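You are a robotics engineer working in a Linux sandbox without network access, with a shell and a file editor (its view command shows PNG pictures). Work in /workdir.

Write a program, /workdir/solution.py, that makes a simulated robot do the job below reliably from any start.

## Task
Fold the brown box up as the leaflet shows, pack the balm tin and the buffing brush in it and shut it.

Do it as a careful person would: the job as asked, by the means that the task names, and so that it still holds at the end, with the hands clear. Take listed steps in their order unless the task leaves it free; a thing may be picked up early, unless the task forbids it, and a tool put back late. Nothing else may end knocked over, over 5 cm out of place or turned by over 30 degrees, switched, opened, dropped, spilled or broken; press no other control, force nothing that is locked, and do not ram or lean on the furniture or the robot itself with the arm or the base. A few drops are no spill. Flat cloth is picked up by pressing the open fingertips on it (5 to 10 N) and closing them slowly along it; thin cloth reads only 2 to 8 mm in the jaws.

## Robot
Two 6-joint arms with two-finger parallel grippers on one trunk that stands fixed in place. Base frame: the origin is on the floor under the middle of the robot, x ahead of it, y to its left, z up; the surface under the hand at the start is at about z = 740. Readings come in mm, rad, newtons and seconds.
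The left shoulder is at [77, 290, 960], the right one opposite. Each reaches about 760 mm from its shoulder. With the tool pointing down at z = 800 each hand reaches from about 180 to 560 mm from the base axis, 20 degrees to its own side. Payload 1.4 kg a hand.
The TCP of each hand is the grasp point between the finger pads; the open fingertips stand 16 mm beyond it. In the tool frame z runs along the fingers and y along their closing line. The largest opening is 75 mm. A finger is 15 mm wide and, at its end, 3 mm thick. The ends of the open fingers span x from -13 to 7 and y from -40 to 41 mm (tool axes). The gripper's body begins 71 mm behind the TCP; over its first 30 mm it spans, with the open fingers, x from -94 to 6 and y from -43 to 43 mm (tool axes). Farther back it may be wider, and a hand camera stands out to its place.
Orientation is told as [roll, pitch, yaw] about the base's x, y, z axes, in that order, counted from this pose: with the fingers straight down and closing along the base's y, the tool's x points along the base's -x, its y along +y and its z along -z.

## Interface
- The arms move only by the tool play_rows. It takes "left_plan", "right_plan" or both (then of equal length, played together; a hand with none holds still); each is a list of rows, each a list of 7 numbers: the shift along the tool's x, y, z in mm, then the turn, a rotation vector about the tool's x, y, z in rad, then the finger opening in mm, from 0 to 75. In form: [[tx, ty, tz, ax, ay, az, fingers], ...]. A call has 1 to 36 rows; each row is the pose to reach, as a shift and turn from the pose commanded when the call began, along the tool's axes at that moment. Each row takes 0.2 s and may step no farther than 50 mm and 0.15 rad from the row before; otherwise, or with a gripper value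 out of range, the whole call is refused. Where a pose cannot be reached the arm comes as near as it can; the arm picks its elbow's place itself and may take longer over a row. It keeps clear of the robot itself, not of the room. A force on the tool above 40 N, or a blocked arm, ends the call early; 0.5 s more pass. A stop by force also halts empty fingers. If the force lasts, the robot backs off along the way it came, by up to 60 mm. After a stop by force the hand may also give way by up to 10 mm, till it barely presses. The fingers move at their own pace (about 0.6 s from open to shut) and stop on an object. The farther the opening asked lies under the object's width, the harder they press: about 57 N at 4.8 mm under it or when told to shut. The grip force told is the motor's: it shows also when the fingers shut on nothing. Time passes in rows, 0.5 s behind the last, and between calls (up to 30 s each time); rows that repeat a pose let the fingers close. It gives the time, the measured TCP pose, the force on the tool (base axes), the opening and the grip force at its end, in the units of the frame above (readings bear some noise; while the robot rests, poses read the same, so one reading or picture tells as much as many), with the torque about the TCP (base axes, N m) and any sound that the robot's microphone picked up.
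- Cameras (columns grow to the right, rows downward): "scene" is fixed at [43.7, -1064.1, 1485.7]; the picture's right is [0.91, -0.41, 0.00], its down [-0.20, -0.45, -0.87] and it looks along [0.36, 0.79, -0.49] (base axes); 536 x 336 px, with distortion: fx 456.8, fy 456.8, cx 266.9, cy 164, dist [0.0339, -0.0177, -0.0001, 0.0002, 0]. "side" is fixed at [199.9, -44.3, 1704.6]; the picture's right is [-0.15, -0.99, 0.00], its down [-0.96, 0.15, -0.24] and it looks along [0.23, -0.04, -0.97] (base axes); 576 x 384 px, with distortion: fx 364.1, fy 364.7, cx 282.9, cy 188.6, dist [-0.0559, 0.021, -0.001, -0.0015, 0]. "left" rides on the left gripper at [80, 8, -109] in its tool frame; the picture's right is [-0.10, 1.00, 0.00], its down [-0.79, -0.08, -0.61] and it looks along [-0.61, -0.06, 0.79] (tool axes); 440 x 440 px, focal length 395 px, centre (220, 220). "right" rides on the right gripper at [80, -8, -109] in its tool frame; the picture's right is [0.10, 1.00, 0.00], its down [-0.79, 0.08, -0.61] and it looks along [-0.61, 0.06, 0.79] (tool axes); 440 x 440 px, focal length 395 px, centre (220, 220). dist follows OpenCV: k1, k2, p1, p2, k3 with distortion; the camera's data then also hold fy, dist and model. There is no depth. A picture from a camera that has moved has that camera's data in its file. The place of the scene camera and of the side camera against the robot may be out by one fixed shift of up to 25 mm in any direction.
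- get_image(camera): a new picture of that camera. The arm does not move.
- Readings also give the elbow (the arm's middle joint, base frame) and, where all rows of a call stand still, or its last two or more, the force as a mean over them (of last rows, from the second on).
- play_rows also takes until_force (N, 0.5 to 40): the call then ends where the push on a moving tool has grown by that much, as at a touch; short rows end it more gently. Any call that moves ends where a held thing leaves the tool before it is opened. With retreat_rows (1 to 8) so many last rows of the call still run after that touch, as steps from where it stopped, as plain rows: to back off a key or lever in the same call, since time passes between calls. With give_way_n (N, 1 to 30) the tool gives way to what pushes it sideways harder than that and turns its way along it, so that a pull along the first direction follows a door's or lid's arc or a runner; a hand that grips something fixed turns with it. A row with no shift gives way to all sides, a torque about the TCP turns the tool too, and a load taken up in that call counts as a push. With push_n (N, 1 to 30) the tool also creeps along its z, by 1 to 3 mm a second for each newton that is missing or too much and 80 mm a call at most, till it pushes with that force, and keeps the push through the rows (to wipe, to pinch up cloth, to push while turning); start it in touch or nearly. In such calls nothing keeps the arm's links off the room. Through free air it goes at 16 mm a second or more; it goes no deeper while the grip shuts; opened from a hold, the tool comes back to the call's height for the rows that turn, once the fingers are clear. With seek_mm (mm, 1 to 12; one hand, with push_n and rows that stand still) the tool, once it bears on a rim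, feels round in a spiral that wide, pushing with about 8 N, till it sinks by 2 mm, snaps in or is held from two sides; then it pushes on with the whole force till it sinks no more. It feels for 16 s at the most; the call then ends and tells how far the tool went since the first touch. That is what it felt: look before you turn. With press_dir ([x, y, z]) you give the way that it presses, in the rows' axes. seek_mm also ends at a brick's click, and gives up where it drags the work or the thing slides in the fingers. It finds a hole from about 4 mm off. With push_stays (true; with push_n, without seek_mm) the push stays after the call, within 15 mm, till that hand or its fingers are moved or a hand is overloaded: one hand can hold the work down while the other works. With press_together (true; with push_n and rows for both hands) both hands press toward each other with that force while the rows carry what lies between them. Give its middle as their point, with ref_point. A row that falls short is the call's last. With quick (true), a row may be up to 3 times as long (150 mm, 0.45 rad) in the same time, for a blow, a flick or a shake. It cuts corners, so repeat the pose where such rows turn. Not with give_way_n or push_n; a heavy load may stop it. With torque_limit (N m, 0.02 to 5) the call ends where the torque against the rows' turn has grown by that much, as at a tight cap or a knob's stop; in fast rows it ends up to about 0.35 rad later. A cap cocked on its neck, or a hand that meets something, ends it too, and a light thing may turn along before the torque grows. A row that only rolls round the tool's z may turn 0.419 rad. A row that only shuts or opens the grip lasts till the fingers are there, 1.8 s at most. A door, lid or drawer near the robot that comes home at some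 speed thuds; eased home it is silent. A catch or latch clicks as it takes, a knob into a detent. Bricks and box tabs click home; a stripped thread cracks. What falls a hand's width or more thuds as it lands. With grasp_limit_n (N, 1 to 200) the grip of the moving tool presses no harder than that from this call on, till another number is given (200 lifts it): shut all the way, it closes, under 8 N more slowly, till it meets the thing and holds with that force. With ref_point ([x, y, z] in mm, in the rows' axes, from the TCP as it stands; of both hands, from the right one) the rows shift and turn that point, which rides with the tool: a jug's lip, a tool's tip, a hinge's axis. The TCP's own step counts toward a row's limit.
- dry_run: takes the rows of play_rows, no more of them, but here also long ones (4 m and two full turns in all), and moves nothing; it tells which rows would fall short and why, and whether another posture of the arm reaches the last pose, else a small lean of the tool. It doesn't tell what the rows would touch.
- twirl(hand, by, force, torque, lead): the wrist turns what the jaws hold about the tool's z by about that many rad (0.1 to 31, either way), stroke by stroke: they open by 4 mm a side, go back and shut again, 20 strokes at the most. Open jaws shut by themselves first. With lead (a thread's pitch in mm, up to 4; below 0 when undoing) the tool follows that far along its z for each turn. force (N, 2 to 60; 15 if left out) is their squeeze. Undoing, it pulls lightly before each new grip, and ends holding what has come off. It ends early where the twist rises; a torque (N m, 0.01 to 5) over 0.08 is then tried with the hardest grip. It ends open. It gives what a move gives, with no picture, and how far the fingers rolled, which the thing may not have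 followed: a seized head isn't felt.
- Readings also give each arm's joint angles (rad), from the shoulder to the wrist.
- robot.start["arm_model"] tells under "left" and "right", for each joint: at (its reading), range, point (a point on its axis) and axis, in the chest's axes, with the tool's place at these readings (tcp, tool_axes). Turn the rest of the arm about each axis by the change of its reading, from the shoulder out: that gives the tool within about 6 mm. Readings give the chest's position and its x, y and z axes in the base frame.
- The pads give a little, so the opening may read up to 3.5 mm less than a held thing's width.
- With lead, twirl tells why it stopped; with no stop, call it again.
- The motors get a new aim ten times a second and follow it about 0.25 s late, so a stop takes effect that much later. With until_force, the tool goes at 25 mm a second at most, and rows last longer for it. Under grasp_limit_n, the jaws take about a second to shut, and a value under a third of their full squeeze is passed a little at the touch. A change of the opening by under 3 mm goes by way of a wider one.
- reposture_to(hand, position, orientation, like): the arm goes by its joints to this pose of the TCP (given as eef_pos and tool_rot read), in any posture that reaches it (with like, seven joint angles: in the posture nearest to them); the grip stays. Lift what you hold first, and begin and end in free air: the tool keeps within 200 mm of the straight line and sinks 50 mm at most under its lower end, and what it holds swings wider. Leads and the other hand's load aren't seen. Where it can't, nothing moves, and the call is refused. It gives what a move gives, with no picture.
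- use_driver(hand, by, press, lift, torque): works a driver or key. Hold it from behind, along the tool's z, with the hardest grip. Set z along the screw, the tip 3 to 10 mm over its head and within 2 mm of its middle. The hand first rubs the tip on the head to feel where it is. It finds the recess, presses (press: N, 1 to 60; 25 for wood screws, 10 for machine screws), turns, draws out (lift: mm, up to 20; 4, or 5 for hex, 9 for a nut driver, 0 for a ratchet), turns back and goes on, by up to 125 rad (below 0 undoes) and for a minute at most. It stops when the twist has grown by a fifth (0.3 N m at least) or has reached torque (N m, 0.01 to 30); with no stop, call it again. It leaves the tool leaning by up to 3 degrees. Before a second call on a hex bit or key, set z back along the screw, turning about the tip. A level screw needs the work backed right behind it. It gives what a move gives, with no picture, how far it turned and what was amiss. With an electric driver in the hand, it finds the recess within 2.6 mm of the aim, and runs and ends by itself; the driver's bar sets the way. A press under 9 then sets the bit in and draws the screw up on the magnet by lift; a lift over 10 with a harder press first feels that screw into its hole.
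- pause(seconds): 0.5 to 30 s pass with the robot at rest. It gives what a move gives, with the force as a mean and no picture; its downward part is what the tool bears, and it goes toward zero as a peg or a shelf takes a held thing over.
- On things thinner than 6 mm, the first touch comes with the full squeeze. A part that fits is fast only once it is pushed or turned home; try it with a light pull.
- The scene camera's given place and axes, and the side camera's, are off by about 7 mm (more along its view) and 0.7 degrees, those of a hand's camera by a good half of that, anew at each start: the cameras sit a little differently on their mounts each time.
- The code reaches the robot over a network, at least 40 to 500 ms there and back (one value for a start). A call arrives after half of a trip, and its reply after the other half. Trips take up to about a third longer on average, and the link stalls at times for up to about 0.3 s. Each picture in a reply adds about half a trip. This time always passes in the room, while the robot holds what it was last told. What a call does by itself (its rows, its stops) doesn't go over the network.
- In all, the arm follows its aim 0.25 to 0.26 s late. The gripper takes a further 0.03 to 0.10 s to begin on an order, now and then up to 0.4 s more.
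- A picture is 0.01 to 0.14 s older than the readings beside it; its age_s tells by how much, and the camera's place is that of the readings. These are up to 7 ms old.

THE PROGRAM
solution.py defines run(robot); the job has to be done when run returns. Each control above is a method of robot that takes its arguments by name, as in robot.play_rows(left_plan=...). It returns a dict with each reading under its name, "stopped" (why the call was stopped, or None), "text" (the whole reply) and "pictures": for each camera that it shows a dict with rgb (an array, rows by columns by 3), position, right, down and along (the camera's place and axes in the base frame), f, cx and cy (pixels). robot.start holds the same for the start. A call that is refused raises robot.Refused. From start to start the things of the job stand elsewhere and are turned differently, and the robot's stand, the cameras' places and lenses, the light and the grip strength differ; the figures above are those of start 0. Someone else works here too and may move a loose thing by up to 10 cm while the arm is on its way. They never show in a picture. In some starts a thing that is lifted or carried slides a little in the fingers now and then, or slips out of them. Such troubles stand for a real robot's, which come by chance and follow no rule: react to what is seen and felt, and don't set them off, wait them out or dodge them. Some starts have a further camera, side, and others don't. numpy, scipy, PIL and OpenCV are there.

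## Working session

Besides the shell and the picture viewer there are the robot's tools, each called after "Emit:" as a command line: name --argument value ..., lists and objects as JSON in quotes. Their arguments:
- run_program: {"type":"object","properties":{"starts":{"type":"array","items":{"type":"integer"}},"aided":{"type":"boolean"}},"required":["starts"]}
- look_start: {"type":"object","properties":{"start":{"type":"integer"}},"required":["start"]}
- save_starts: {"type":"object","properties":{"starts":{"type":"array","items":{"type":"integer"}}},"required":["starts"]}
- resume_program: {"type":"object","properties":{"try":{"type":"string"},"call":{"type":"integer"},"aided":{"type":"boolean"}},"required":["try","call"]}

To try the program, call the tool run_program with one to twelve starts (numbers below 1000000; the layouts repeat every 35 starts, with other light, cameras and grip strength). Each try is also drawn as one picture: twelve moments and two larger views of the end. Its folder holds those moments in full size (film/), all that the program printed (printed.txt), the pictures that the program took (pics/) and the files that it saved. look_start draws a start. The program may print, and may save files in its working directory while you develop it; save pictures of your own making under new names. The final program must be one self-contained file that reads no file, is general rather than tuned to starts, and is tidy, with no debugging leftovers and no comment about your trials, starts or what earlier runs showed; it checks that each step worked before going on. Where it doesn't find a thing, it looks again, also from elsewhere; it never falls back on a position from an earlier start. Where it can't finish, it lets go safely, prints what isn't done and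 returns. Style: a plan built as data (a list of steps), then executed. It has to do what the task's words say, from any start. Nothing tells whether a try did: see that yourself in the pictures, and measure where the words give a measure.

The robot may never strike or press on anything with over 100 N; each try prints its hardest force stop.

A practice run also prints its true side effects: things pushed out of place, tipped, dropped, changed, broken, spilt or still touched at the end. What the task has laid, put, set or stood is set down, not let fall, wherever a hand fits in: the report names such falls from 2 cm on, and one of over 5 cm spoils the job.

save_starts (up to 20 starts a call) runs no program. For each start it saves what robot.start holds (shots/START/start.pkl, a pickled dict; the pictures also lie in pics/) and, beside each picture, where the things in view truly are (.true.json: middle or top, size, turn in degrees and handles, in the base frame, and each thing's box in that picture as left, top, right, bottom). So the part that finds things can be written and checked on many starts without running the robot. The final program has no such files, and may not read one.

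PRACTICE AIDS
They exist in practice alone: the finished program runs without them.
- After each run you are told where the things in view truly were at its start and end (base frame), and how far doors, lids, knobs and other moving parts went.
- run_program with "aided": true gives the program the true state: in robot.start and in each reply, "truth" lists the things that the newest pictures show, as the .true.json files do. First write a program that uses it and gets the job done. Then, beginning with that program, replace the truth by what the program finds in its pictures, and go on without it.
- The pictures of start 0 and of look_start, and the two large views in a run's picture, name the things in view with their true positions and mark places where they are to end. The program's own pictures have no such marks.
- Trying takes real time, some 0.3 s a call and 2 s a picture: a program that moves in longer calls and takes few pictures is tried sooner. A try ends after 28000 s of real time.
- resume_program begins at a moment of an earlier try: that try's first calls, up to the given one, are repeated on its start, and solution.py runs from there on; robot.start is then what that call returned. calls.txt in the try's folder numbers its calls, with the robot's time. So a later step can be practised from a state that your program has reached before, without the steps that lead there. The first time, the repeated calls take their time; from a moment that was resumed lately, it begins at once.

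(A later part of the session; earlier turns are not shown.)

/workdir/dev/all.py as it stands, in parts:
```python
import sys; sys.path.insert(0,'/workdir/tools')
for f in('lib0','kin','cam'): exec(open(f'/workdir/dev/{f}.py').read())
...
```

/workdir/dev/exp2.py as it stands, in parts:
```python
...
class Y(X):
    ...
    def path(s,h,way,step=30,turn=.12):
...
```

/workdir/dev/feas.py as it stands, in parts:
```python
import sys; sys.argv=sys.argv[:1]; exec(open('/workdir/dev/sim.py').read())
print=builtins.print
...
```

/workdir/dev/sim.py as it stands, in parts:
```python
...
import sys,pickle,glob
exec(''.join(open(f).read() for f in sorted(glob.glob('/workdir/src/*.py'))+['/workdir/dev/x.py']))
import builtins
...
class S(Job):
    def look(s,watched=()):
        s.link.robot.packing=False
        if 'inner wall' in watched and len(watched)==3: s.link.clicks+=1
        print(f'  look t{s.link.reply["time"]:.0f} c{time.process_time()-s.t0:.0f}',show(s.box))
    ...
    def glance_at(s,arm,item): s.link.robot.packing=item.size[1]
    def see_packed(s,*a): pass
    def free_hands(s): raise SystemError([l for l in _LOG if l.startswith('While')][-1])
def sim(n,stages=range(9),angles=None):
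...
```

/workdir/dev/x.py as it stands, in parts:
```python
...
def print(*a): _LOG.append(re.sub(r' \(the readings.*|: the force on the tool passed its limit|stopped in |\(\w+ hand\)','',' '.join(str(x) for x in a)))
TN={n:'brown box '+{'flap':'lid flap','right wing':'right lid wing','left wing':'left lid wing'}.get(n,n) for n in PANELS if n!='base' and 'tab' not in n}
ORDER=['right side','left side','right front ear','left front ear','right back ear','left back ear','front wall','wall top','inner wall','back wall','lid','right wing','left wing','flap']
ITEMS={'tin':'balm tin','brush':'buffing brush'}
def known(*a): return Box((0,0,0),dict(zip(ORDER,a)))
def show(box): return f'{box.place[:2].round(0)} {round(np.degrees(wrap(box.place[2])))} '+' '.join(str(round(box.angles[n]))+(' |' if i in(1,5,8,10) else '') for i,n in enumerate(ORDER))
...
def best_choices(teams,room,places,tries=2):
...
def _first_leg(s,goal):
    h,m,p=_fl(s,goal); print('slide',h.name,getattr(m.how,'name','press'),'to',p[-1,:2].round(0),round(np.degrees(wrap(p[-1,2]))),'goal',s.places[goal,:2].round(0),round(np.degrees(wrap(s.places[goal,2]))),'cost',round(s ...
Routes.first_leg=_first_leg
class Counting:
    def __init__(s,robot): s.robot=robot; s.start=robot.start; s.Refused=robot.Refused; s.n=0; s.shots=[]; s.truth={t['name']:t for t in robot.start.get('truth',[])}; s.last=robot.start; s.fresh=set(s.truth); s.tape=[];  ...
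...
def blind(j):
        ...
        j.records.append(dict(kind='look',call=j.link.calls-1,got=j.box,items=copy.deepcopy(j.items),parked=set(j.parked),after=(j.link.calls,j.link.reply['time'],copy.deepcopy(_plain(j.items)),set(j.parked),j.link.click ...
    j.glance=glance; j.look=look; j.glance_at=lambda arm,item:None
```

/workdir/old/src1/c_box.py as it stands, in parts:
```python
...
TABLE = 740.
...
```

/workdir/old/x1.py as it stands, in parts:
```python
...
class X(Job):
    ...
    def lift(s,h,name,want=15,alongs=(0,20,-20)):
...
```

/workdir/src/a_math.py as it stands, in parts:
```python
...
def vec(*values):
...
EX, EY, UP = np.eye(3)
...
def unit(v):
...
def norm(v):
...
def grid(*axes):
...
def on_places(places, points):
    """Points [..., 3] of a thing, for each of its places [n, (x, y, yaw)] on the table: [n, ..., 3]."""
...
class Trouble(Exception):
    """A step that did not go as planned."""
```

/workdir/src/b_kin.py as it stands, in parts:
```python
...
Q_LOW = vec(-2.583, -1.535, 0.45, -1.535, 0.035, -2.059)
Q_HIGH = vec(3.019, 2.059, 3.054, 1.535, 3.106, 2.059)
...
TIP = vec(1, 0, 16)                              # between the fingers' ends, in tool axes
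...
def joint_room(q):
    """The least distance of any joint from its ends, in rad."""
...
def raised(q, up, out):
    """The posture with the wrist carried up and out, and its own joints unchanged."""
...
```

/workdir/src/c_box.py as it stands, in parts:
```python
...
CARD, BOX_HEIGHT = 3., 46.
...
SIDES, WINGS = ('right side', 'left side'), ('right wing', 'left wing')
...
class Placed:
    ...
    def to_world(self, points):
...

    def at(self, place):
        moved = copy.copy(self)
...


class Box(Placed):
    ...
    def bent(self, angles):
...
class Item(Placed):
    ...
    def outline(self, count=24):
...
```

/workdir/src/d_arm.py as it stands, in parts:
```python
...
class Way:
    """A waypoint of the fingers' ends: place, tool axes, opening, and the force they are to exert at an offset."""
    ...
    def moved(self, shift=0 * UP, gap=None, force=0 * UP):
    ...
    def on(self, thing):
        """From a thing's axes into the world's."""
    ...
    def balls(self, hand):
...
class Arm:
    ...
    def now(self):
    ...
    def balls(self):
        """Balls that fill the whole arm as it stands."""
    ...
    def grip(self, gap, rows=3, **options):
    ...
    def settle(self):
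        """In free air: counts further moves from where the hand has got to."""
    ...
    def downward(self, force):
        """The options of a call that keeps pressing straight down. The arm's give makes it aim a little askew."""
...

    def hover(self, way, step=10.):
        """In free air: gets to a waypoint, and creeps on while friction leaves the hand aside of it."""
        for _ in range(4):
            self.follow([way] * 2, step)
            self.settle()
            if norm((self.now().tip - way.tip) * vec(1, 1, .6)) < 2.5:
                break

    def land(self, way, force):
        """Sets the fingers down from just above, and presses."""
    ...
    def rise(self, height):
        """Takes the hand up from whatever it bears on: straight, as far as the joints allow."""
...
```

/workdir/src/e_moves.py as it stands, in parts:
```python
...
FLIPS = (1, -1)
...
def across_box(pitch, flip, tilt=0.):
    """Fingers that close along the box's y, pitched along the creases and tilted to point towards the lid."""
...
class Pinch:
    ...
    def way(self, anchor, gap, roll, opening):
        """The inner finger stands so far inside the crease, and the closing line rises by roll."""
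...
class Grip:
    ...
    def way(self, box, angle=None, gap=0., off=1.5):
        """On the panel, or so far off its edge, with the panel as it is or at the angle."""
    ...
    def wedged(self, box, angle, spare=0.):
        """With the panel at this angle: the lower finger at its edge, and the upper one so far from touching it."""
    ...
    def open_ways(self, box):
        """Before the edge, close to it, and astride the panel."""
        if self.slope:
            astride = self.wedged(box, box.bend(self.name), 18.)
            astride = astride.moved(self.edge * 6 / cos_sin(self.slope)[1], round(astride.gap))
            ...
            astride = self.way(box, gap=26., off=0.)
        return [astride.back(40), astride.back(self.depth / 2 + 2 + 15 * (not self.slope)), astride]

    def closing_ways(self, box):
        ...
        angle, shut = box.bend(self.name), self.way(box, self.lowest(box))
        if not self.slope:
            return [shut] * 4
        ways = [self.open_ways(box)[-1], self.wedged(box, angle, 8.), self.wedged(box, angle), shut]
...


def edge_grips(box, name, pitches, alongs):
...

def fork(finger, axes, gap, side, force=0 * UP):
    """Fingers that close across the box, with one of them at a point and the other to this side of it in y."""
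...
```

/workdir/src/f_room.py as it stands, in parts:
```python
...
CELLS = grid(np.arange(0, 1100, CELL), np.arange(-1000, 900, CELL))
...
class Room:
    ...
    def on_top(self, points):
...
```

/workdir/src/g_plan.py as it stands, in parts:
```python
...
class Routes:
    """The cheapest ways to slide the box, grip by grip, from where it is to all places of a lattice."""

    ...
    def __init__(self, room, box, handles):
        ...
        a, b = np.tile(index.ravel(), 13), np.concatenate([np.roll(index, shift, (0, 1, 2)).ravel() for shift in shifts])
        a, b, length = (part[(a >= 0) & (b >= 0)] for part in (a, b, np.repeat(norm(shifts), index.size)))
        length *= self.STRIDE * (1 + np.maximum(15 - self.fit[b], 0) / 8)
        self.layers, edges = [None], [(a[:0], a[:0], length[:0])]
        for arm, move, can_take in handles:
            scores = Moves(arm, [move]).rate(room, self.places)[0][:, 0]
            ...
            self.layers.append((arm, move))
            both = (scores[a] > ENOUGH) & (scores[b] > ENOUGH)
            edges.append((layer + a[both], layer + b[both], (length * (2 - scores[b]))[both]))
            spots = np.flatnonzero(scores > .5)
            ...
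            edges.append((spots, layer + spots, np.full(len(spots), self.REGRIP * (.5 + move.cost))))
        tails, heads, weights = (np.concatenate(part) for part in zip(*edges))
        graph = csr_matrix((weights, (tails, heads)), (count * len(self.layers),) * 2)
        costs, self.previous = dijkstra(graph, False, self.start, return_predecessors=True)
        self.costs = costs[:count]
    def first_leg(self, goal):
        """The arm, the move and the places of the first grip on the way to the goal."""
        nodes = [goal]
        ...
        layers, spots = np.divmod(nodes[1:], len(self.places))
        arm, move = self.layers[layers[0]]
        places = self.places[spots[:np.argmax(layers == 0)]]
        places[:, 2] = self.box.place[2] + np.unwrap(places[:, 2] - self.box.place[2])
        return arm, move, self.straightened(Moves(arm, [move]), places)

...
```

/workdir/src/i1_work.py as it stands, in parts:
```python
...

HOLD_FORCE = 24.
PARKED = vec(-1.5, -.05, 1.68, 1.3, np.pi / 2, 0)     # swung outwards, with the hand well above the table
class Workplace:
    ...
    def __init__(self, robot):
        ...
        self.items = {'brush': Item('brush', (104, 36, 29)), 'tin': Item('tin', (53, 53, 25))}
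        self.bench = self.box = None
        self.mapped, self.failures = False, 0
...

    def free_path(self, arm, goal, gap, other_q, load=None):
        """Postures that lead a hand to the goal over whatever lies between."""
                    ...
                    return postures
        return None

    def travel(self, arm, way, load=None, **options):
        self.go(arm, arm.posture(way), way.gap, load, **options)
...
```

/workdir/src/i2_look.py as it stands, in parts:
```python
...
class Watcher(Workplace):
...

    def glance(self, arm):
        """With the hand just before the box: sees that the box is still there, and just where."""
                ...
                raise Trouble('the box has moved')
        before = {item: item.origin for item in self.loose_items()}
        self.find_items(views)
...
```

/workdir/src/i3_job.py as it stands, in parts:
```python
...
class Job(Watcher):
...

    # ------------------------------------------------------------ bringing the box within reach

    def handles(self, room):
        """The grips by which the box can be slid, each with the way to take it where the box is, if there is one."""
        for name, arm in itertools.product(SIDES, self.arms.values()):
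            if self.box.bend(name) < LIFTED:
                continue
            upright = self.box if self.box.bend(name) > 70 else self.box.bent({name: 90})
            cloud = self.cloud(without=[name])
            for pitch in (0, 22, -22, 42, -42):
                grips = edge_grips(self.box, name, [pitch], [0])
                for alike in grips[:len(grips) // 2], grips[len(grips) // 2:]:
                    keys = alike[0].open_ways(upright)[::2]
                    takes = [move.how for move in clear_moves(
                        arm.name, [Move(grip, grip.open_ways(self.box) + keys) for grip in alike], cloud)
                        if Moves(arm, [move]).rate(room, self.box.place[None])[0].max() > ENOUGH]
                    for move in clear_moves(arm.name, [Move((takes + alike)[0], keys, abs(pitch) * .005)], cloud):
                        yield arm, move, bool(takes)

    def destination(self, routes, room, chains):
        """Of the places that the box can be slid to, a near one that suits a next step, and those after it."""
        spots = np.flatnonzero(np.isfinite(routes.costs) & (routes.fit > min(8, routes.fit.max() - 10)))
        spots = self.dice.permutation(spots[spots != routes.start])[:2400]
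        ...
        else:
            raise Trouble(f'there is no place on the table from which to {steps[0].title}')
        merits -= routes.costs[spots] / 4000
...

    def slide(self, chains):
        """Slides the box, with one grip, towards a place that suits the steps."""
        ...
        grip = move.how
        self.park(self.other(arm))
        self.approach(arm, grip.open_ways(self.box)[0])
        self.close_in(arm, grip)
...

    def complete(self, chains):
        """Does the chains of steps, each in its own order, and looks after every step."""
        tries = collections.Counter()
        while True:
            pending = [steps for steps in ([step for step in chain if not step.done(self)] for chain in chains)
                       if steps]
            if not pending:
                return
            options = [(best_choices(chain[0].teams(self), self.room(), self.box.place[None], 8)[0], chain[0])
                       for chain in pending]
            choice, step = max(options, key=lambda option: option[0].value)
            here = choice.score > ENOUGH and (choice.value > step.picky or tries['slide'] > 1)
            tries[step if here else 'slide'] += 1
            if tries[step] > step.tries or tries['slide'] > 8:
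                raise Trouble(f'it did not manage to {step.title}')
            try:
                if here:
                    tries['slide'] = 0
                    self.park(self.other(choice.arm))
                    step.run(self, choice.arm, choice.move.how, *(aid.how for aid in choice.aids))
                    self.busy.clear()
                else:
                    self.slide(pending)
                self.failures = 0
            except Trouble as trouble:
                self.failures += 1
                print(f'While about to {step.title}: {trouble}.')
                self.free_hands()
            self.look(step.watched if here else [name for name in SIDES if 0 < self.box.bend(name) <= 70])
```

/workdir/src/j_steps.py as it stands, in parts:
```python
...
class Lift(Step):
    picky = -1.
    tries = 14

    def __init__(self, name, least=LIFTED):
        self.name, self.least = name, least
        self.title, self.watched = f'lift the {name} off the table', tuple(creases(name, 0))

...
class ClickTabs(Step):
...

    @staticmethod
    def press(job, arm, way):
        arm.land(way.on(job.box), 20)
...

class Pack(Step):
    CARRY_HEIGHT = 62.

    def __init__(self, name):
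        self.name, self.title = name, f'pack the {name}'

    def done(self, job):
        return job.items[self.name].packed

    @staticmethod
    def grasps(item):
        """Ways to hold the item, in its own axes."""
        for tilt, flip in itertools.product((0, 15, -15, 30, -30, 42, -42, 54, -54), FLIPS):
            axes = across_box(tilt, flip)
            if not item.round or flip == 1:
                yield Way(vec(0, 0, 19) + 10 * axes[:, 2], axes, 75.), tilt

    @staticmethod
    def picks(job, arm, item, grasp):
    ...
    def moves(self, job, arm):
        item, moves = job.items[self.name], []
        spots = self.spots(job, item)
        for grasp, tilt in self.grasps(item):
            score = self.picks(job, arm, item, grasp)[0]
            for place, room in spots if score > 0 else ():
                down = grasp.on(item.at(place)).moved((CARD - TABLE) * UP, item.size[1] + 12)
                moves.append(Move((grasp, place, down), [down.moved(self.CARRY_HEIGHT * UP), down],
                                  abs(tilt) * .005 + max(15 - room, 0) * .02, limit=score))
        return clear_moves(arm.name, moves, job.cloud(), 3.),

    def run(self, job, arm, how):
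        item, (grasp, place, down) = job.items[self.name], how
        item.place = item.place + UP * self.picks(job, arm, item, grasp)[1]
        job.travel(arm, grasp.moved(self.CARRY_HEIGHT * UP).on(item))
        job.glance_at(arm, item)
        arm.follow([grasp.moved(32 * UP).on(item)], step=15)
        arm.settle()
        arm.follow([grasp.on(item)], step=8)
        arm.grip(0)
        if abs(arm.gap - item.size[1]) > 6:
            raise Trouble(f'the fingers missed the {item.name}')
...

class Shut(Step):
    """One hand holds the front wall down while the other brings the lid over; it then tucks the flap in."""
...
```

```bash
cd /workdir; export OMP_NUM_THREADS=1 OPENBLAS_NUM_THREADS=1; cat > /tmp/e.py <<'E'
import sys; sys.path.insert(0,'/workdir/tools'); from ed import *
sub('src/e_moves.py','''        if self.slope:
            astride = self.wedged(''','''        low = self.slope > box.bend(self.name)
        if low:
            astride = self.wedged(''')
sub('src/e_moves.py','15 * (not self.slope)','15 * (not low)')
sub('src/e_moves.py','''        if not self.slope:
            return [shut] * 4''','''        if self.slope <= angle:
            return [shut] * 4''')
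sub('src/e_moves.py','def fork(','''def grasps(item):
    """Ways to hold an item, in its own axes; each with its lean in degrees."""
    for tilt, flip in itertools.product((0, 15, -15, 30, -30, 42, -42, 54, -54), FLIPS[:1] if item.round else FLIPS):
        axes = across_box(tilt, flip)
        yield Way(vec(0, 0, 19) + 10 * axes[:, 2], axes, 75.), abs(tilt)


def fork(''')
# routes: handles that cannot turn the box
sub('src/g_plan.py','''        a, b, length = (part[(a >= 0) & (b >= 0)] for part in (a, b, np.repeat(norm(shifts), index.size)))
''','''        a, b, length = (part[(a >= 0) & (b >= 0)] for part in (a, b, np.repeat(norm(shifts), index.size)))
        straight = self.places[a, 2] == self.places[b, 2]
''')
sub('src/g_plan.py','''            both = (scores[a] > ENOUGH) & (scores[b] > ENOUGH)
''','''            both = (scores[a] > ENOUGH) & (scores[b] > ENOUGH) & (straight | isinstance(move.how, Grip))
''')
sub('src/g_plan.py','''"""The cheapest ways to slide the box, grip by grip, from where it is to all places of a lattice."""''','''"""The cheapest ways to slide the box, hold by hold, from where it is to all places of a lattice. Only a grip
    can turn it; fingers that press on it cannot."""''')
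between('src/i3_job.py','''    # ------------------------------------------------------------ bringing the box within reach''','''    def handles''','''    # ------------------------------------------------------------ carrying the items

    def picking(self, arm, item, grasp):
        """The score and the turn of the best way to pick an item up. A block turns into line as the fingers shut."""
        turns = np.arange(0, 360, 15) if item.round else vec(0, 12, -12, 24, -24, 34, -34)
        places = item.place + np.outer(np.radians(turns), UP)
        scores = self.reaching(arm, item, grasp, places)
        best = np.argmax(scores - (0 if item.round else .008 * abs(turns)))
        return scores[best], np.radians(turns[best])

    def reaching(self, arm, item, grasp, places):
        """How well a hand gets to its grasp of an item that lies at these places."""
        moves = Moves(arm, [Move(None, [grasp.moved(CARRY_HEIGHT * UP), grasp])])
        centres, radii = grasp.balls(arm.name)
        card = cKDTree(self.box.to_world(self.cloud())).query(on_places(places, centres), distance_upper_bound=60)[0]
        return np.minimum(moves.rate(self.room(without=item), places)[0][:, 0], (card - radii).min(1) / 12)

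    def pick_up(self, arm, item, grasp):
        item.place = item.place + UP * self.picking(arm, item, grasp)[1]
        self.travel(arm, grasp.moved(CARRY_HEIGHT * UP).on(item))
        self.glance_at(arm, item)
        arm.follow([grasp.moved(45 * UP).on(item)], step=15)
        arm.hover(grasp.moved(32 * UP).on(item))
        arm.follow([grasp.on(item)], step=8)
        arm.grip(0)
        if abs(arm.gap - item.size[1]) > 6:
            raise Trouble(f'the fingers missed the {item.name}')
        self.carried = arm, item, grasp, item.place
        item.place = None
        arm.follow([grasp.moved(CARRY_HEIGHT * UP, 0.).on(item.at(self.carried[3]))], step=15, carrying=True)

    def carry_to(self, place):
        arm, item, grasp, _ = self.carried
        above = grasp.moved((CARRY_HEIGHT + CARD) * UP, 0.).on(item.at(place))
        self.travel(arm, above, (item.cloud() - grasp.tip) @ grasp.axes + TIP, carrying=True)

    def set_down(self, place, floor=0.):
        arm, item, grasp, _ = self.carried
        down = grasp.moved(floor * UP, 0.).on(item.at(place))
        arm.hover(down.moved(50 * UP), carrying=True)
        arm.follow([down.moved(8 * UP), down.moved(-UP, force=-3 * UP)], step=6, carrying=True)
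        if arm.now().tip[2] > down.tip[2] + 14:
            raise Trouble(f'the {item.name} does not get down')
        item.place, self.carried = place, None
        arm.grip(item.size[1] + 14)
        arm.rise(CARRY_HEIGHT)

    def recover(self):
        """Puts back what a hand still carries, and takes both hands clear."""
        if self.carried:
            arm, item, _, origin = self.carried
            try:
                if abs(arm.gap - item.size[1]) < 10:
                    arm.aim_gap = 0.
                    arm.rise(max(TABLE + CARRY_HEIGHT + 10 - arm.now().tip[2], 1))
                    self.carry_to(origin)
                    self.set_down(origin)
            except Trouble as trouble:
                print(f'While putting the {item.name} back, {trouble}.')
            self.carried = None
        self.free_hands()

    def setting_aside(self):
        """The action that takes the nearest item far from where the hands work best; None if none is in the way."""
        depth = self.bench.on_top(CELLS)
        roomy = CELLS[depth >= min(150, depth.max())]
        middle = roomy[np.argmin(norm(roomy - (400, 0)))]
        card = cKDTree(self.box.to_world(self.box.cloud())[:, :2])
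        places = grid(np.arange(200, 760, 30), np.arange(-600, 601, 30), np.radians(np.arange(0, 360, 30))).reshape(-1, 3)
        for item in sorted(self.loose_items(), key=lambda item: norm(item.place[:2] - middle)):
            room, rims = self.room(without=item), on_places(places, item.outline())
            free = places[(room.on_top(rims).min(1) > 25) & (room.clearance(rims, 0) > 30)
                          & (card.query(rims[..., :2])[0].min(1) > 45)
                          & (norm(places[:, :2] - middle) > norm(item.place[:2] - middle) + 60)]
            options = []
            for arm, (grasp, tilt) in itertools.product(self.arms.values(), grasps(item)):
                score = self.picking(arm, item, grasp)[0]
                if score > ENOUGH and len(free):
                    scores = np.minimum(self.reaching(arm, item, grasp, free), score)
                    merits = np.minimum(norm(free[:, :2] - middle), 400) / 400 + .2 * scores - .002 * tilt
                    best = np.argmax(merits * (scores > 2 * ENOUGH))
                    options += [(merits[best], arm, grasp, free[best])] * int(scores[best] > 2 * ENOUGH)
            if options:
                return functools.partial(self.set_aside, item, *max(options, key=lambda option: option[0])[1:])
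        return None

    def set_aside(self, item, arm, grasp, place):
        self.park(self.other(arm))
        self.pick_up(arm, item, grasp)
        self.carry_to(place)
        self.set_down(place)

    # ------------------------------------------------------------ bringing the box within reach

''')
between('src/i3_job.py','''    def destination(''','''        spots = np.flatnonzero(np.isfinite(routes.costs)''','''    def footholds(self, room):
        """As handles, for fingers that press on the card and drag it along."""
        for arm in self.arms.values():
            moves = holding_moves(self, arm, BASE_SPOTS[:3] + LID_SPOTS[:1], [self.box])
            moves = [Move(move.how, move.keys, move.cost + 1, move.feet) for move in moves]
            scores = Moves(arm, moves).rate(room, self.box.place[None])[0][0] if moves else np.zeros(0)
            for number in self.dice.permutation(np.flatnonzero(scores > .6))[:6]:
                yield arm, moves[number], True

    def destination(self, routes, room, chains):
        """Of the places that the box can be slid to, a near one that suits a next step, and those after it."""
''')
sub('src/i3_job.py','''            raise Trouble(f'there is no place on the table from which to {steps[0].title}')''','''            return None''')
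between('src/i3_job.py','''    def slide(self, chains):''','''        self.park(self.other(arm))
        self.approach(arm, grip.open_ways''','''    def sliding(self, chains, dragging=False):
        """The action that slides the box, with one hold, towards a place that suits the steps; None if there is none."""
        room = self.room()
        routes = Routes(room, self.box, [*self.handles(room), *(self.footholds(room) if dragging else ())])
        goal = self.destination(routes, room, chains)
        if goal is None:
            return None
        arm, move, places = routes.first_leg(goal)
        return functools.partial(self.slide if isinstance(move.how, Grip) else self.drag, arm, move.how, places)

    def drag(self, arm, way, places):
        self.park(self.other(arm))
        self.approach(arm, way.moved(HOVER * UP))
        arm.land(way.on(self.box), DRAG_FORCE)
        pull = DRAG_FORCE * (.45 * unit((places[-1] - places[0]) * vec(1, 1, 0)) - .5 * UP)
        arm.follow([way.on(self.box.at(place)).moved(force=pull) for place in places[1:]], step=10,
                   **arm.downward(DRAG_FORCE))
        self.set_box(self.box.at(self.box.place + (arm.now().tip - way.on(self.box).tip) * vec(1, 1, 0)))
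        arm.rise(HOVER)

    def slide(self, arm, grip, places):
''')
between('src/i3_job.py','''    def complete(self''',None,'''    def complete(self, chains):
        """Does the chains of steps, each in its own order, and looks after every action."""
        tries, shifts = collections.Counter(), 0
        while True:
            pending = [steps for steps in ([step for step in chain if not step.done(self)] for chain in chains)
                       if steps]
            if not pending:
                return
            options = [(best_choices(chain[0].teams(self), self.room(), self.box.place[None], 8)[0], chain[0])
                       for chain in pending]
            choice, step = max(options, key=lambda option: option[0].value)
            shift = None
            if choice.score <= ENOUGH:
                shift = self.sliding(pending) or self.setting_aside() or self.sliding(pending, dragging=True)
            elif choice.value < step.picky and shifts < 2:
                shift = self.sliding(pending)
            shifts = shifts + 1 if shift else 0
            tries[step] += not shift
            if tries[step] > step.tries or shifts > 10:
                raise Trouble(f'it did not manage to {step.title}')
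            if not shift and choice.score <= 0:
                raise Trouble(f'there is no place on the table from which to {step.title}')
            try:
                shift() if shift else self.perform(step, choice)
                self.failures = 0
            except Trouble as trouble:
                self.failures += 1
                print(f'While about to {step.title}: {trouble}.')
                self.recover()
            self.look([name for name in SIDES if 0 < self.box.bend(name) <= 70] if shift else step.watched)

    def perform(self, step, choice):
        self.park(self.other(choice.arm))
        step.run(self, choice.arm, choice.move.how, *(aid.how for aid in choice.aids))
        self.busy.clear()


''')
sub('src/i1_work.py','HOLD_FORCE = 24.','HOLD_FORCE, DRAG_FORCE = 24., 11.\nCARRY_HEIGHT = 62.')
sub('src/i1_work.py','self.bench = self.box = None','self.bench = self.box = self.carried = None')
sub('src/d_arm.py','''    def hover(self, way, step=10.):''','''    def hover(self, way, step=10., **options):''')
sub('src/d_arm.py','''            self.follow([way] * 2, step)
            self.settle()
            if norm(''','''            self.follow([way] * 2, step, **options)
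            self.settle()
            if norm(''')
between('src/j_steps.py','class Pack(Step):','''    @staticmethod
    def spots''','''class Pack(Step):
    def __init__(self, name):
        self.name, self.title = name, f'pack the {name}'

    def done(self, job):
        return job.items[self.name].packed

''')
between('src/j_steps.py','''        item, moves = job.items[self.name], []''','class Shut','''        item, moves = job.items[self.name], []
        spots = self.spots(job, item)
        for grasp, tilt in grasps(item):
            score = job.picking(arm, item, grasp)[0]
            for place, room in spots if score > 0 else ():
                down = grasp.on(item.at(place)).moved((CARD - TABLE) * UP, item.size[1] + 14)
                moves.append(Move((grasp, place), [down.moved(CARRY_HEIGHT * UP), down],
                                  tilt * .005 + max(15 - room, 0) * .02, limit=score))
        return clear_moves(arm.name, moves, job.cloud(), 3.),

    def run(self, job, arm, how):
        item, (grasp, spot) = job.items[self.name], how
        job.pick_up(arm, item, grasp)
        job.carry_to(job.box.place_of(spot))
        job.glance_at_box(arm)
        job.set_down(job.box.place_of(spot), CARD)
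        item.packed = True


''')
sub('src/c_box.py','''    def at(self, place):''','''    def place_of(self, own):
        """The place on the table of something that lies at a place in this thing's axes."""
        return vec(*self.to_world(own)[:2], self.place[2] + own[2])

    def at(self, place):''')
between('src/i2_look.py','''    def glance(self, arm):''','''        before = {item''','''    def glance_at_box(self, arm):
        """With the hand just before the box: sees that the box is still there, and just where."""
        views = [self.view(arm.name), self.view('scene')]
        fit = self.locate(views)
        if fit.convincing(.25):
            shift = norm((fit.box().to_world(self.box.cloud()) - self.box.to_world(self.box.cloud()))).max()
            self.set_box(self.box.at(fit.box().place))
            if shift > 14:
                raise Trouble('the box has moved')
        return views

    def glance(self, arm):
        """Sees that the items have not come into the way, either."""
        views = self.glance_at_box(arm)
''')
sub('src/j_steps.py','''        self.name, self.least = name, least
        self.title, self.watched = f'lift''','''        self.name, self.least = name, least
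        self.title, self.watched = f'lift''')
sub('src/j_steps.py','''    picky = -1.
    tries = 14''','''    picky = .3
    tries = 14''')
sub('dev/x.py',"j.glance_at=lambda arm,item:None","j.glance_at=lambda arm,item:None; j.glance_at_box=lambda arm:glance(arm) if not j.carried else None")
sub('dev/x.py',"class Counting:","""_sa=Job.set_aside
def _set_aside(s,item,arm,grasp,place): print('set the',item.name,arm.name,item.place[:2].round(),'to',place[:2].round()); _sa(s,item,arm,grasp,place)
Job.set_aside=_set_aside
class Counting:""")
sub('dev/sim.py',"    def see_packed(s,*a): pass","    def see_packed(s,*a): pass\n    def glance_at_box(s,arm): pass")
sub('dev/sim.py',"def free_hands(s):","def recover(s):")
sub('dev/sim.py',"if 'inner wall' in watched and len(watched)==3: s.link.clicks+=1","if 'inner wall' in watched and len(watched)==3: s.link.clicks+=2")
E
python3 /tmp/e.py; (python3 dev/sim.py 9 23 1 22 6 18 15 > /tmp/s1.txt 2>&1 &  python3 dev/sim.py 0 30 32 10 3 5 > /tmp/s2.txt 2>&1; wait); cat /tmp/s1.txt /tmp/s2.txt
```

```text
<string>:755: RuntimeWarning: divide by zero encountered in divide
<string>:755: RuntimeWarning: invalid value encountered in divide
<string>:217: RuntimeWarning: invalid value encountered in matmul
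9 there is no place on the table from which to fold the right front ear slides 4 asides 2 [ 475. -104.] 121  calls 91 cpu 55
23 there is no place on the table from which to fold the right front ear slides 4 asides 3 [ 416. -213.] 113  calls 103 cpu 66
1 it did not manage to fold the right side slides 10 asides 2 [350. -71.] -12 22 calls 99 cpu 83
22 there is no place on the table from which to fold the right front ear slides 5 asides 3 [ 434. -211.] 113  calls 111 cpu 68
6 there is no place on the table from which to fold the right front ear slides 1 asides 2 [ 429. -388.] 87 9 calls 71 cpu 39
18 While about to fold the right side: there is no free way for the right hand. slides 1 asides 1 [ 358. -366.] -168 calls 35 cpu 9
15 there is no place on the table from which to fold the right front ear slides 1 asides 1 [ 468. -267.] 86 9 calls 60 cpu 30
<string>:755: RuntimeWarning: divide by zero encountered in divide
<string>:755: RuntimeWarning: invalid value encountered in divide
<string>:217: RuntimeWarning: invalid value encountered in matmul
0 there is no place on the table from which to fold the right front ear slides 1 asides 2 [ 440. -126.] 102  calls 72 cpu 43
30 While about to fold the right side: there is no free way for the right hand. slides 1 asides 3 [ 374. -250.] 10 2 calls 54 cpu 25
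32 it did not manage to fold the right side slides 10 asides 2 [353. -46.] -171 2 calls 101 cpu 90
10 there is no place on the table from which to fold the right front ear slides 1 asides 2 [ 431. -383.] -116 calls 71 cpu 39
3 there is no place on the table from which to fold the right front ear slides 0 asides 3 [431. -93.] 144 90 calls 75 cpu 47
5 there is no place on the table from which to fold the right front ear slides 1 asides 3 [ 420. -252.] 110  calls 83 cpu 49
```

```bash
cd /workdir; export OMP_NUM_THREADS=1 OPENBLAS_NUM_THREADS=1; sed -i 's/low = self.slope > box.bend(self.name)/low = self.lowest(box) > box.bend(self.name)/; s/if self.slope <= angle:/if self.lowest(box) == angle:/' src/e_moves.py; (python3 dev/sim.py 9 23 1 22 > /tmp/s1.txt 2>&1 &  python3 dev/sim.py 0 30 6 18 15 > /tmp/s2.txt 2>&1; wait); cat /tmp/s1.txt /tmp/s2.txt; cut -c1-110 /tmp/sim1.txt | head -30
```

```text
9 ok slides 10 asides 2 [446.  50.] -179 9 calls 367 cpu 92
23 While about to pack the tin: there is no free way for the right hand. slides 10 asides 3 [340. -40.] -37 90 calls 330 cpu 108
1 it did not manage to fold the right side slides 10 asides 2 [350. -71.] -12 22 calls 99 cpu 80
22 ok slides 14 asides 3 [359. -63.] -177 9 calls 408 cpu 127
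0 While about to roll the front wall over: there is no free way for the right hand. slides 4 asides 0 [ 411. -122.] -138 calls 168 cpu 38
30 While about to fold the right side: there is no free way for the right hand. slides 1 asides 3 [ 374. -250.] 10 2 calls 54 cpu 25
6 ok slides 8 asides 1 [ 401. -166.] -3 9 calls 346 cpu 61
18 While about to fold the right side: there is no free way for the right hand. slides 1 asides 1 [ 358. -366.] -168 calls 35 cpu 9
15 ok slides 9 asides 0 [442. 106.] -174 9 calls 338 cpu 63
lift left side R 1.0/1.0
  look t28 c0 [ 412. -324.] -2 0 22 | 0 0 0 0 | 0 0 0 | 0 0 | 0 0 0
slide right left side to [ 362. -349.] -12 goal [ 362. -349.] -12 cost 681 of 428
  look t44 c4 [ 362. -349.] -12 0 49 | 0 0 0 0 | 0 0 0 | 0 0 | 0 0 0
lift right side R 1.0/1.0
  look t67 c4 [ 362. -349.] -12 22 49 | 0 0 0 0 | 0 0 0 | 0 0 | 0 0 0
set the brush right [490.  17.] to [ 260. -600.]
  look t90 c8 [ 362. -349.] -12 22 49 | 0 0 0 0 | 0 0 0 | 0 0 | 0 0 0
set the tin right [268. -36.] to [ 350. -600.]
  look t112 c11 [ 362. -349.] -12 22 49 | 0 0 0 0 | 0 0 0 | 0 0 | 0 0 0
slide right press to [ 362. -174.] -12 goal [437. -24.] 48 cost 2503 of 931
  look t128 c19 [ 365. -164.] -12 22 49 | 0 0 0 0 | 0 0 0 | 0 0 | 0 0 0
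slide right press to [ 365. -139.] -12 goal [415. -39.] -72 cost 2307 of 925
  look t137 c27 [ 368. -129.] -12 22 49 | 0 0 0 0 | 0 0 0 | 0 0 | 0 0 0
slide right press to [ 368. -104.] -12 goal [418. -29.] 58 cost 2324 of 920
  look t147 c34 [371. -94.] -12 22 49 | 0 0 0 0 | 0 0 0 | 0 0 | 0 0 0
slide right press to [371. -69.] -12 goal [421. -19.] 58 cost 2237 of 952
  look t156 c41 [370. -54.] -12 22 49 | 0 0 0 0 | 0 0 0 | 0 0 | 0 0 0
slide right press to [370. -29.] -12 goal [420. -29.] 58 cost 2296 of 934
  look t168 c49 [366. -15.] -12 22 49 | 0 0 0 0 | 0 0 0 | 0 0 | 0 0 0
slide right press to [366. -40.] -12 goal [416. -15.] 58 cost 2229 of 925
  look t178 c57 [363. -58.] -12 22 49 | 0 0 0 0 | 0 0 0 | 0 0 | 0 0 0
slide right press to [363. -33.] -12 goal [413. -33.] -72 cost 2277 of 904
  look t188 c64 [359. -25.] -12 22 49 | 0 0 0 0 | 0 0 0 | 0 0 | 0 0 0
slide right press to [359. -50.] -12 goal [409. -50.] -72 cost 2271 of 949
  look t197 c72 [350. -71.] -12 22 49 | 0 0 0 0 | 0 0 0 | 0 0 | 0 0 0
slide right press to [375. -71.] -12 goal [425. -21.] 58 cost 2239 of 917
```

```bash
cd /workdir; export OMP_NUM_THREADS=1 OPENBLAS_NUM_THREADS=1; cat > /tmp/e.py <<'E'
import sys; sys.path.insert(0,'/workdir/tools'); from ed import *
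between('src/i1_work.py','''    def free_path(''','''    def travel(''','''    def detours(self, start, goal):
        """Lists of postures between two others: none, then ever higher ones, and at last roundabout ones."""
        yield []
        lifts = sorted(itertools.product((0, 30, 60, 100, 150, 210), (0, 50, 100, -50, -100)),
                       key=lambda lift: lift[0] + 1.5 * abs(lift[1]))
        for up, out in lifts[1:]:
            high = [raised(start, up, out), raised(goal, up, out)]
            yield from (high[:1], high[1:], high)
        for spread in np.linspace(.1, 1, 250):
            high = [raised(q, *self.dice.uniform([30, -50], [130, 70])) for q in (start, goal)]
            via = high[0] + (high[1] - high[0]) * self.dice.uniform(0, 1, 6) + self.dice.normal(0, .5 * spread, 6)
            yield [high[0], np.clip(via, Q_LOW + .1, Q_HIGH - .1), high[1]]

    def free_path(self, arm, goal, gap, other_q, load=None, start=None):
        """Postures that lead a hand to the goal over whatever lies between."""
        start = arm.q if start is None else start
        clearances = self.clearances(arm, round(max(gap, arm.gap)), other_q, load)
        ends, end_tips = clearances(np.array([start, goal]))
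        for vias in self.detours(start, goal) if ends[1, 2] > 0 else ():
            postures = [start, *vias, goal]
            if vias and joint_room(np.array(vias)).min() < 0:
                continue
            found, tips = clearances(np.vstack([np.linspace(a, b, int(np.abs(b - a).max() / .05) + 2)
                                                for a, b in zip(postures, postures[1:])]))
            away = norm(tips[:, None] - end_tips)[..., None]
            if (found >= np.minimum((ends - 3 + away * vec(.2, 0, .06)).min(1), vec(22, 0, 14))).all():
                return postures
        return None

''')
between('src/i3_job.py','''    def handles''','''    def footholds''','''    def handles(self, room):
        """The grips by which the box can be slid: the arm, its move with the box in hand, and the moves that take it."""
        for name, arm in itertools.product(SIDES, self.arms.values()):
            if self.box.bend(name) < LIFTED:
                continue
            upright = self.box if self.box.bend(name) > 70 else self.box.bent({name: 90})
            cloud = self.cloud(without=[name])
            for pitch in (0, 22, -22, 42, -42):
                grips = edge_grips(self.box, name, [pitch], [0])
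                for alike in grips[:len(grips) // 2], grips[len(grips) // 2:]:
                    keys = alike[0].open_ways(upright)[::2]
                    takes = clear_moves(arm.name, [Move(grip, grip.open_ways(self.box)[::2] + keys, grip.cost)
                                                   for grip in alike], cloud)
                    if takes:
                        yield arm, Move(alike[0], keys), takes

''')
sub('src/i3_job.py','yield arm, moves[number], True','yield arm, moves[number], [moves[number]]')
between('src/g_plan.py','''        for arm, move, can_take in handles:''','''        tails, heads''','''        for arm, move, takes in handles:
            scores = Moves(arm, [move]).rate(room, self.places)[0][:, 0]
            layer = count * len(self.layers)
            both = (scores[a] > ENOUGH) & (scores[b] > ENOUGH) & (straight | isinstance(move.how, Grip))
            edges.append((layer + a[both], layer + b[both], (length * (2 - scores[b]))[both]))
            spots = np.flatnonzero(scores > np.where(np.arange(count) == self.start, ENOUGH, .5))
            taking = Moves(arm, takes)
            scores = taking.rate(room, self.places[spots])[0]
            costs = np.where(scores > np.where(spots == self.start, ENOUGH, .5)[:, None], taking.costs, np.inf)
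            here = takes[np.argmin(costs[spots == self.start].sum(0))]
            self.layers.append((arm, move, here.how))
            spots, costs = (part[np.isfinite(costs.min(1))] for part in (spots, costs.min(1)))
            edges.append((spots, layer + spots, self.REGRIP * (.5 + costs)))
            edges.append((layer + np.arange(count), np.arange(count), np.full(count, self.REGRIP / 2)))
''')
sub('src/g_plan.py','''        self.layers, edges = [None], [(a[:0], a[:0], length[:0])]''','''        a, b, length, straight = np.r_[a, b], np.r_[b, a], np.r_[length, length], np.r_[straight, straight]
        self.layers, edges = [None], [(a[:0], a[:0], length[:0])]''')
sub('src/g_plan.py','dijkstra(graph, False, self.start','dijkstra(graph, True, self.start')
sub('src/g_plan.py','''            edges.append((layer + np.arange(count), np.arange(count), np.full(count, self.REGRIP / 2)))
''','''            edges.append((layer + ends, ends, np.full(len(ends), self.REGRIP / 2)))
''')
sub('src/g_plan.py','''            spots = np.flatnonzero(scores > np.where(np.arange''','''            ends = np.flatnonzero(scores > .5)
            spots = np.flatnonzero(scores > np.where(np.arange''')
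sub('src/g_plan.py','''        """The arm, the move and the places of the first grip on the way to the goal."""''','''        """The arm, its hold and the places of the first leg on the way to the goal."""''')
sub('src/g_plan.py','''        arm, move = self.layers[layers[0]]''','''        arm, move, hold = self.layers[layers[0]]''')
sub('src/g_plan.py','return arm, move, self.straightened','return arm, hold, self.straightened')
sub('src/i3_job.py','''        arm, move, places = routes.first_leg(goal)
        return functools.partial(self.slide if isinstance(move.how, Grip) else self.drag, arm, move.how, places)''','''        arm, hold, places = routes.first_leg(goal)
        return functools.partial(self.slide if isinstance(hold, Grip) else self.drag, arm, hold, places)''')
sub('src/i3_job.py','def handles(self, room)','def handles(self)')
sub('src/i3_job.py','self.handles(room)','self.handles()')
sub('dev/x.py',"getattr(m.how,'name','press')","getattr(m,'name','press')+str(getattr(m,'slope','') or '')")
E
python3 /tmp/e.py; (python3 dev/sim.py 23 1 32 > /tmp/s1.txt 2>&1 &  python3 dev/sim.py 0 30 18 10 > /tmp/s2.txt 2>&1; wait); cat /tmp/s1.txt /tmp/s2.txt
```

```text
23 ok slides 11 asides 3 [425. -88.] -7 90  calls 396 cpu 135
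1 ok slides 8 asides 2 [368. -17.] -172 9 calls 359 cpu 81
32 ok slides 8 asides 2 [ 324. -282.] -21  calls 365 cpu 85
0 ok slides 7 asides 0 [411.  78.] -178 9 calls 322 cpu 72
30 ok slides 10 asides 3 [311. -93.] -10 90 calls 386 cpu 118
18 there is no place on the table from which to fold the right side slides 0 asides 3 [ 383. -266.] 152  calls 53 cpu 24
10 ok slides 8 asides 1 [ 452. -204.] -6 9 calls 343 cpu 68
```

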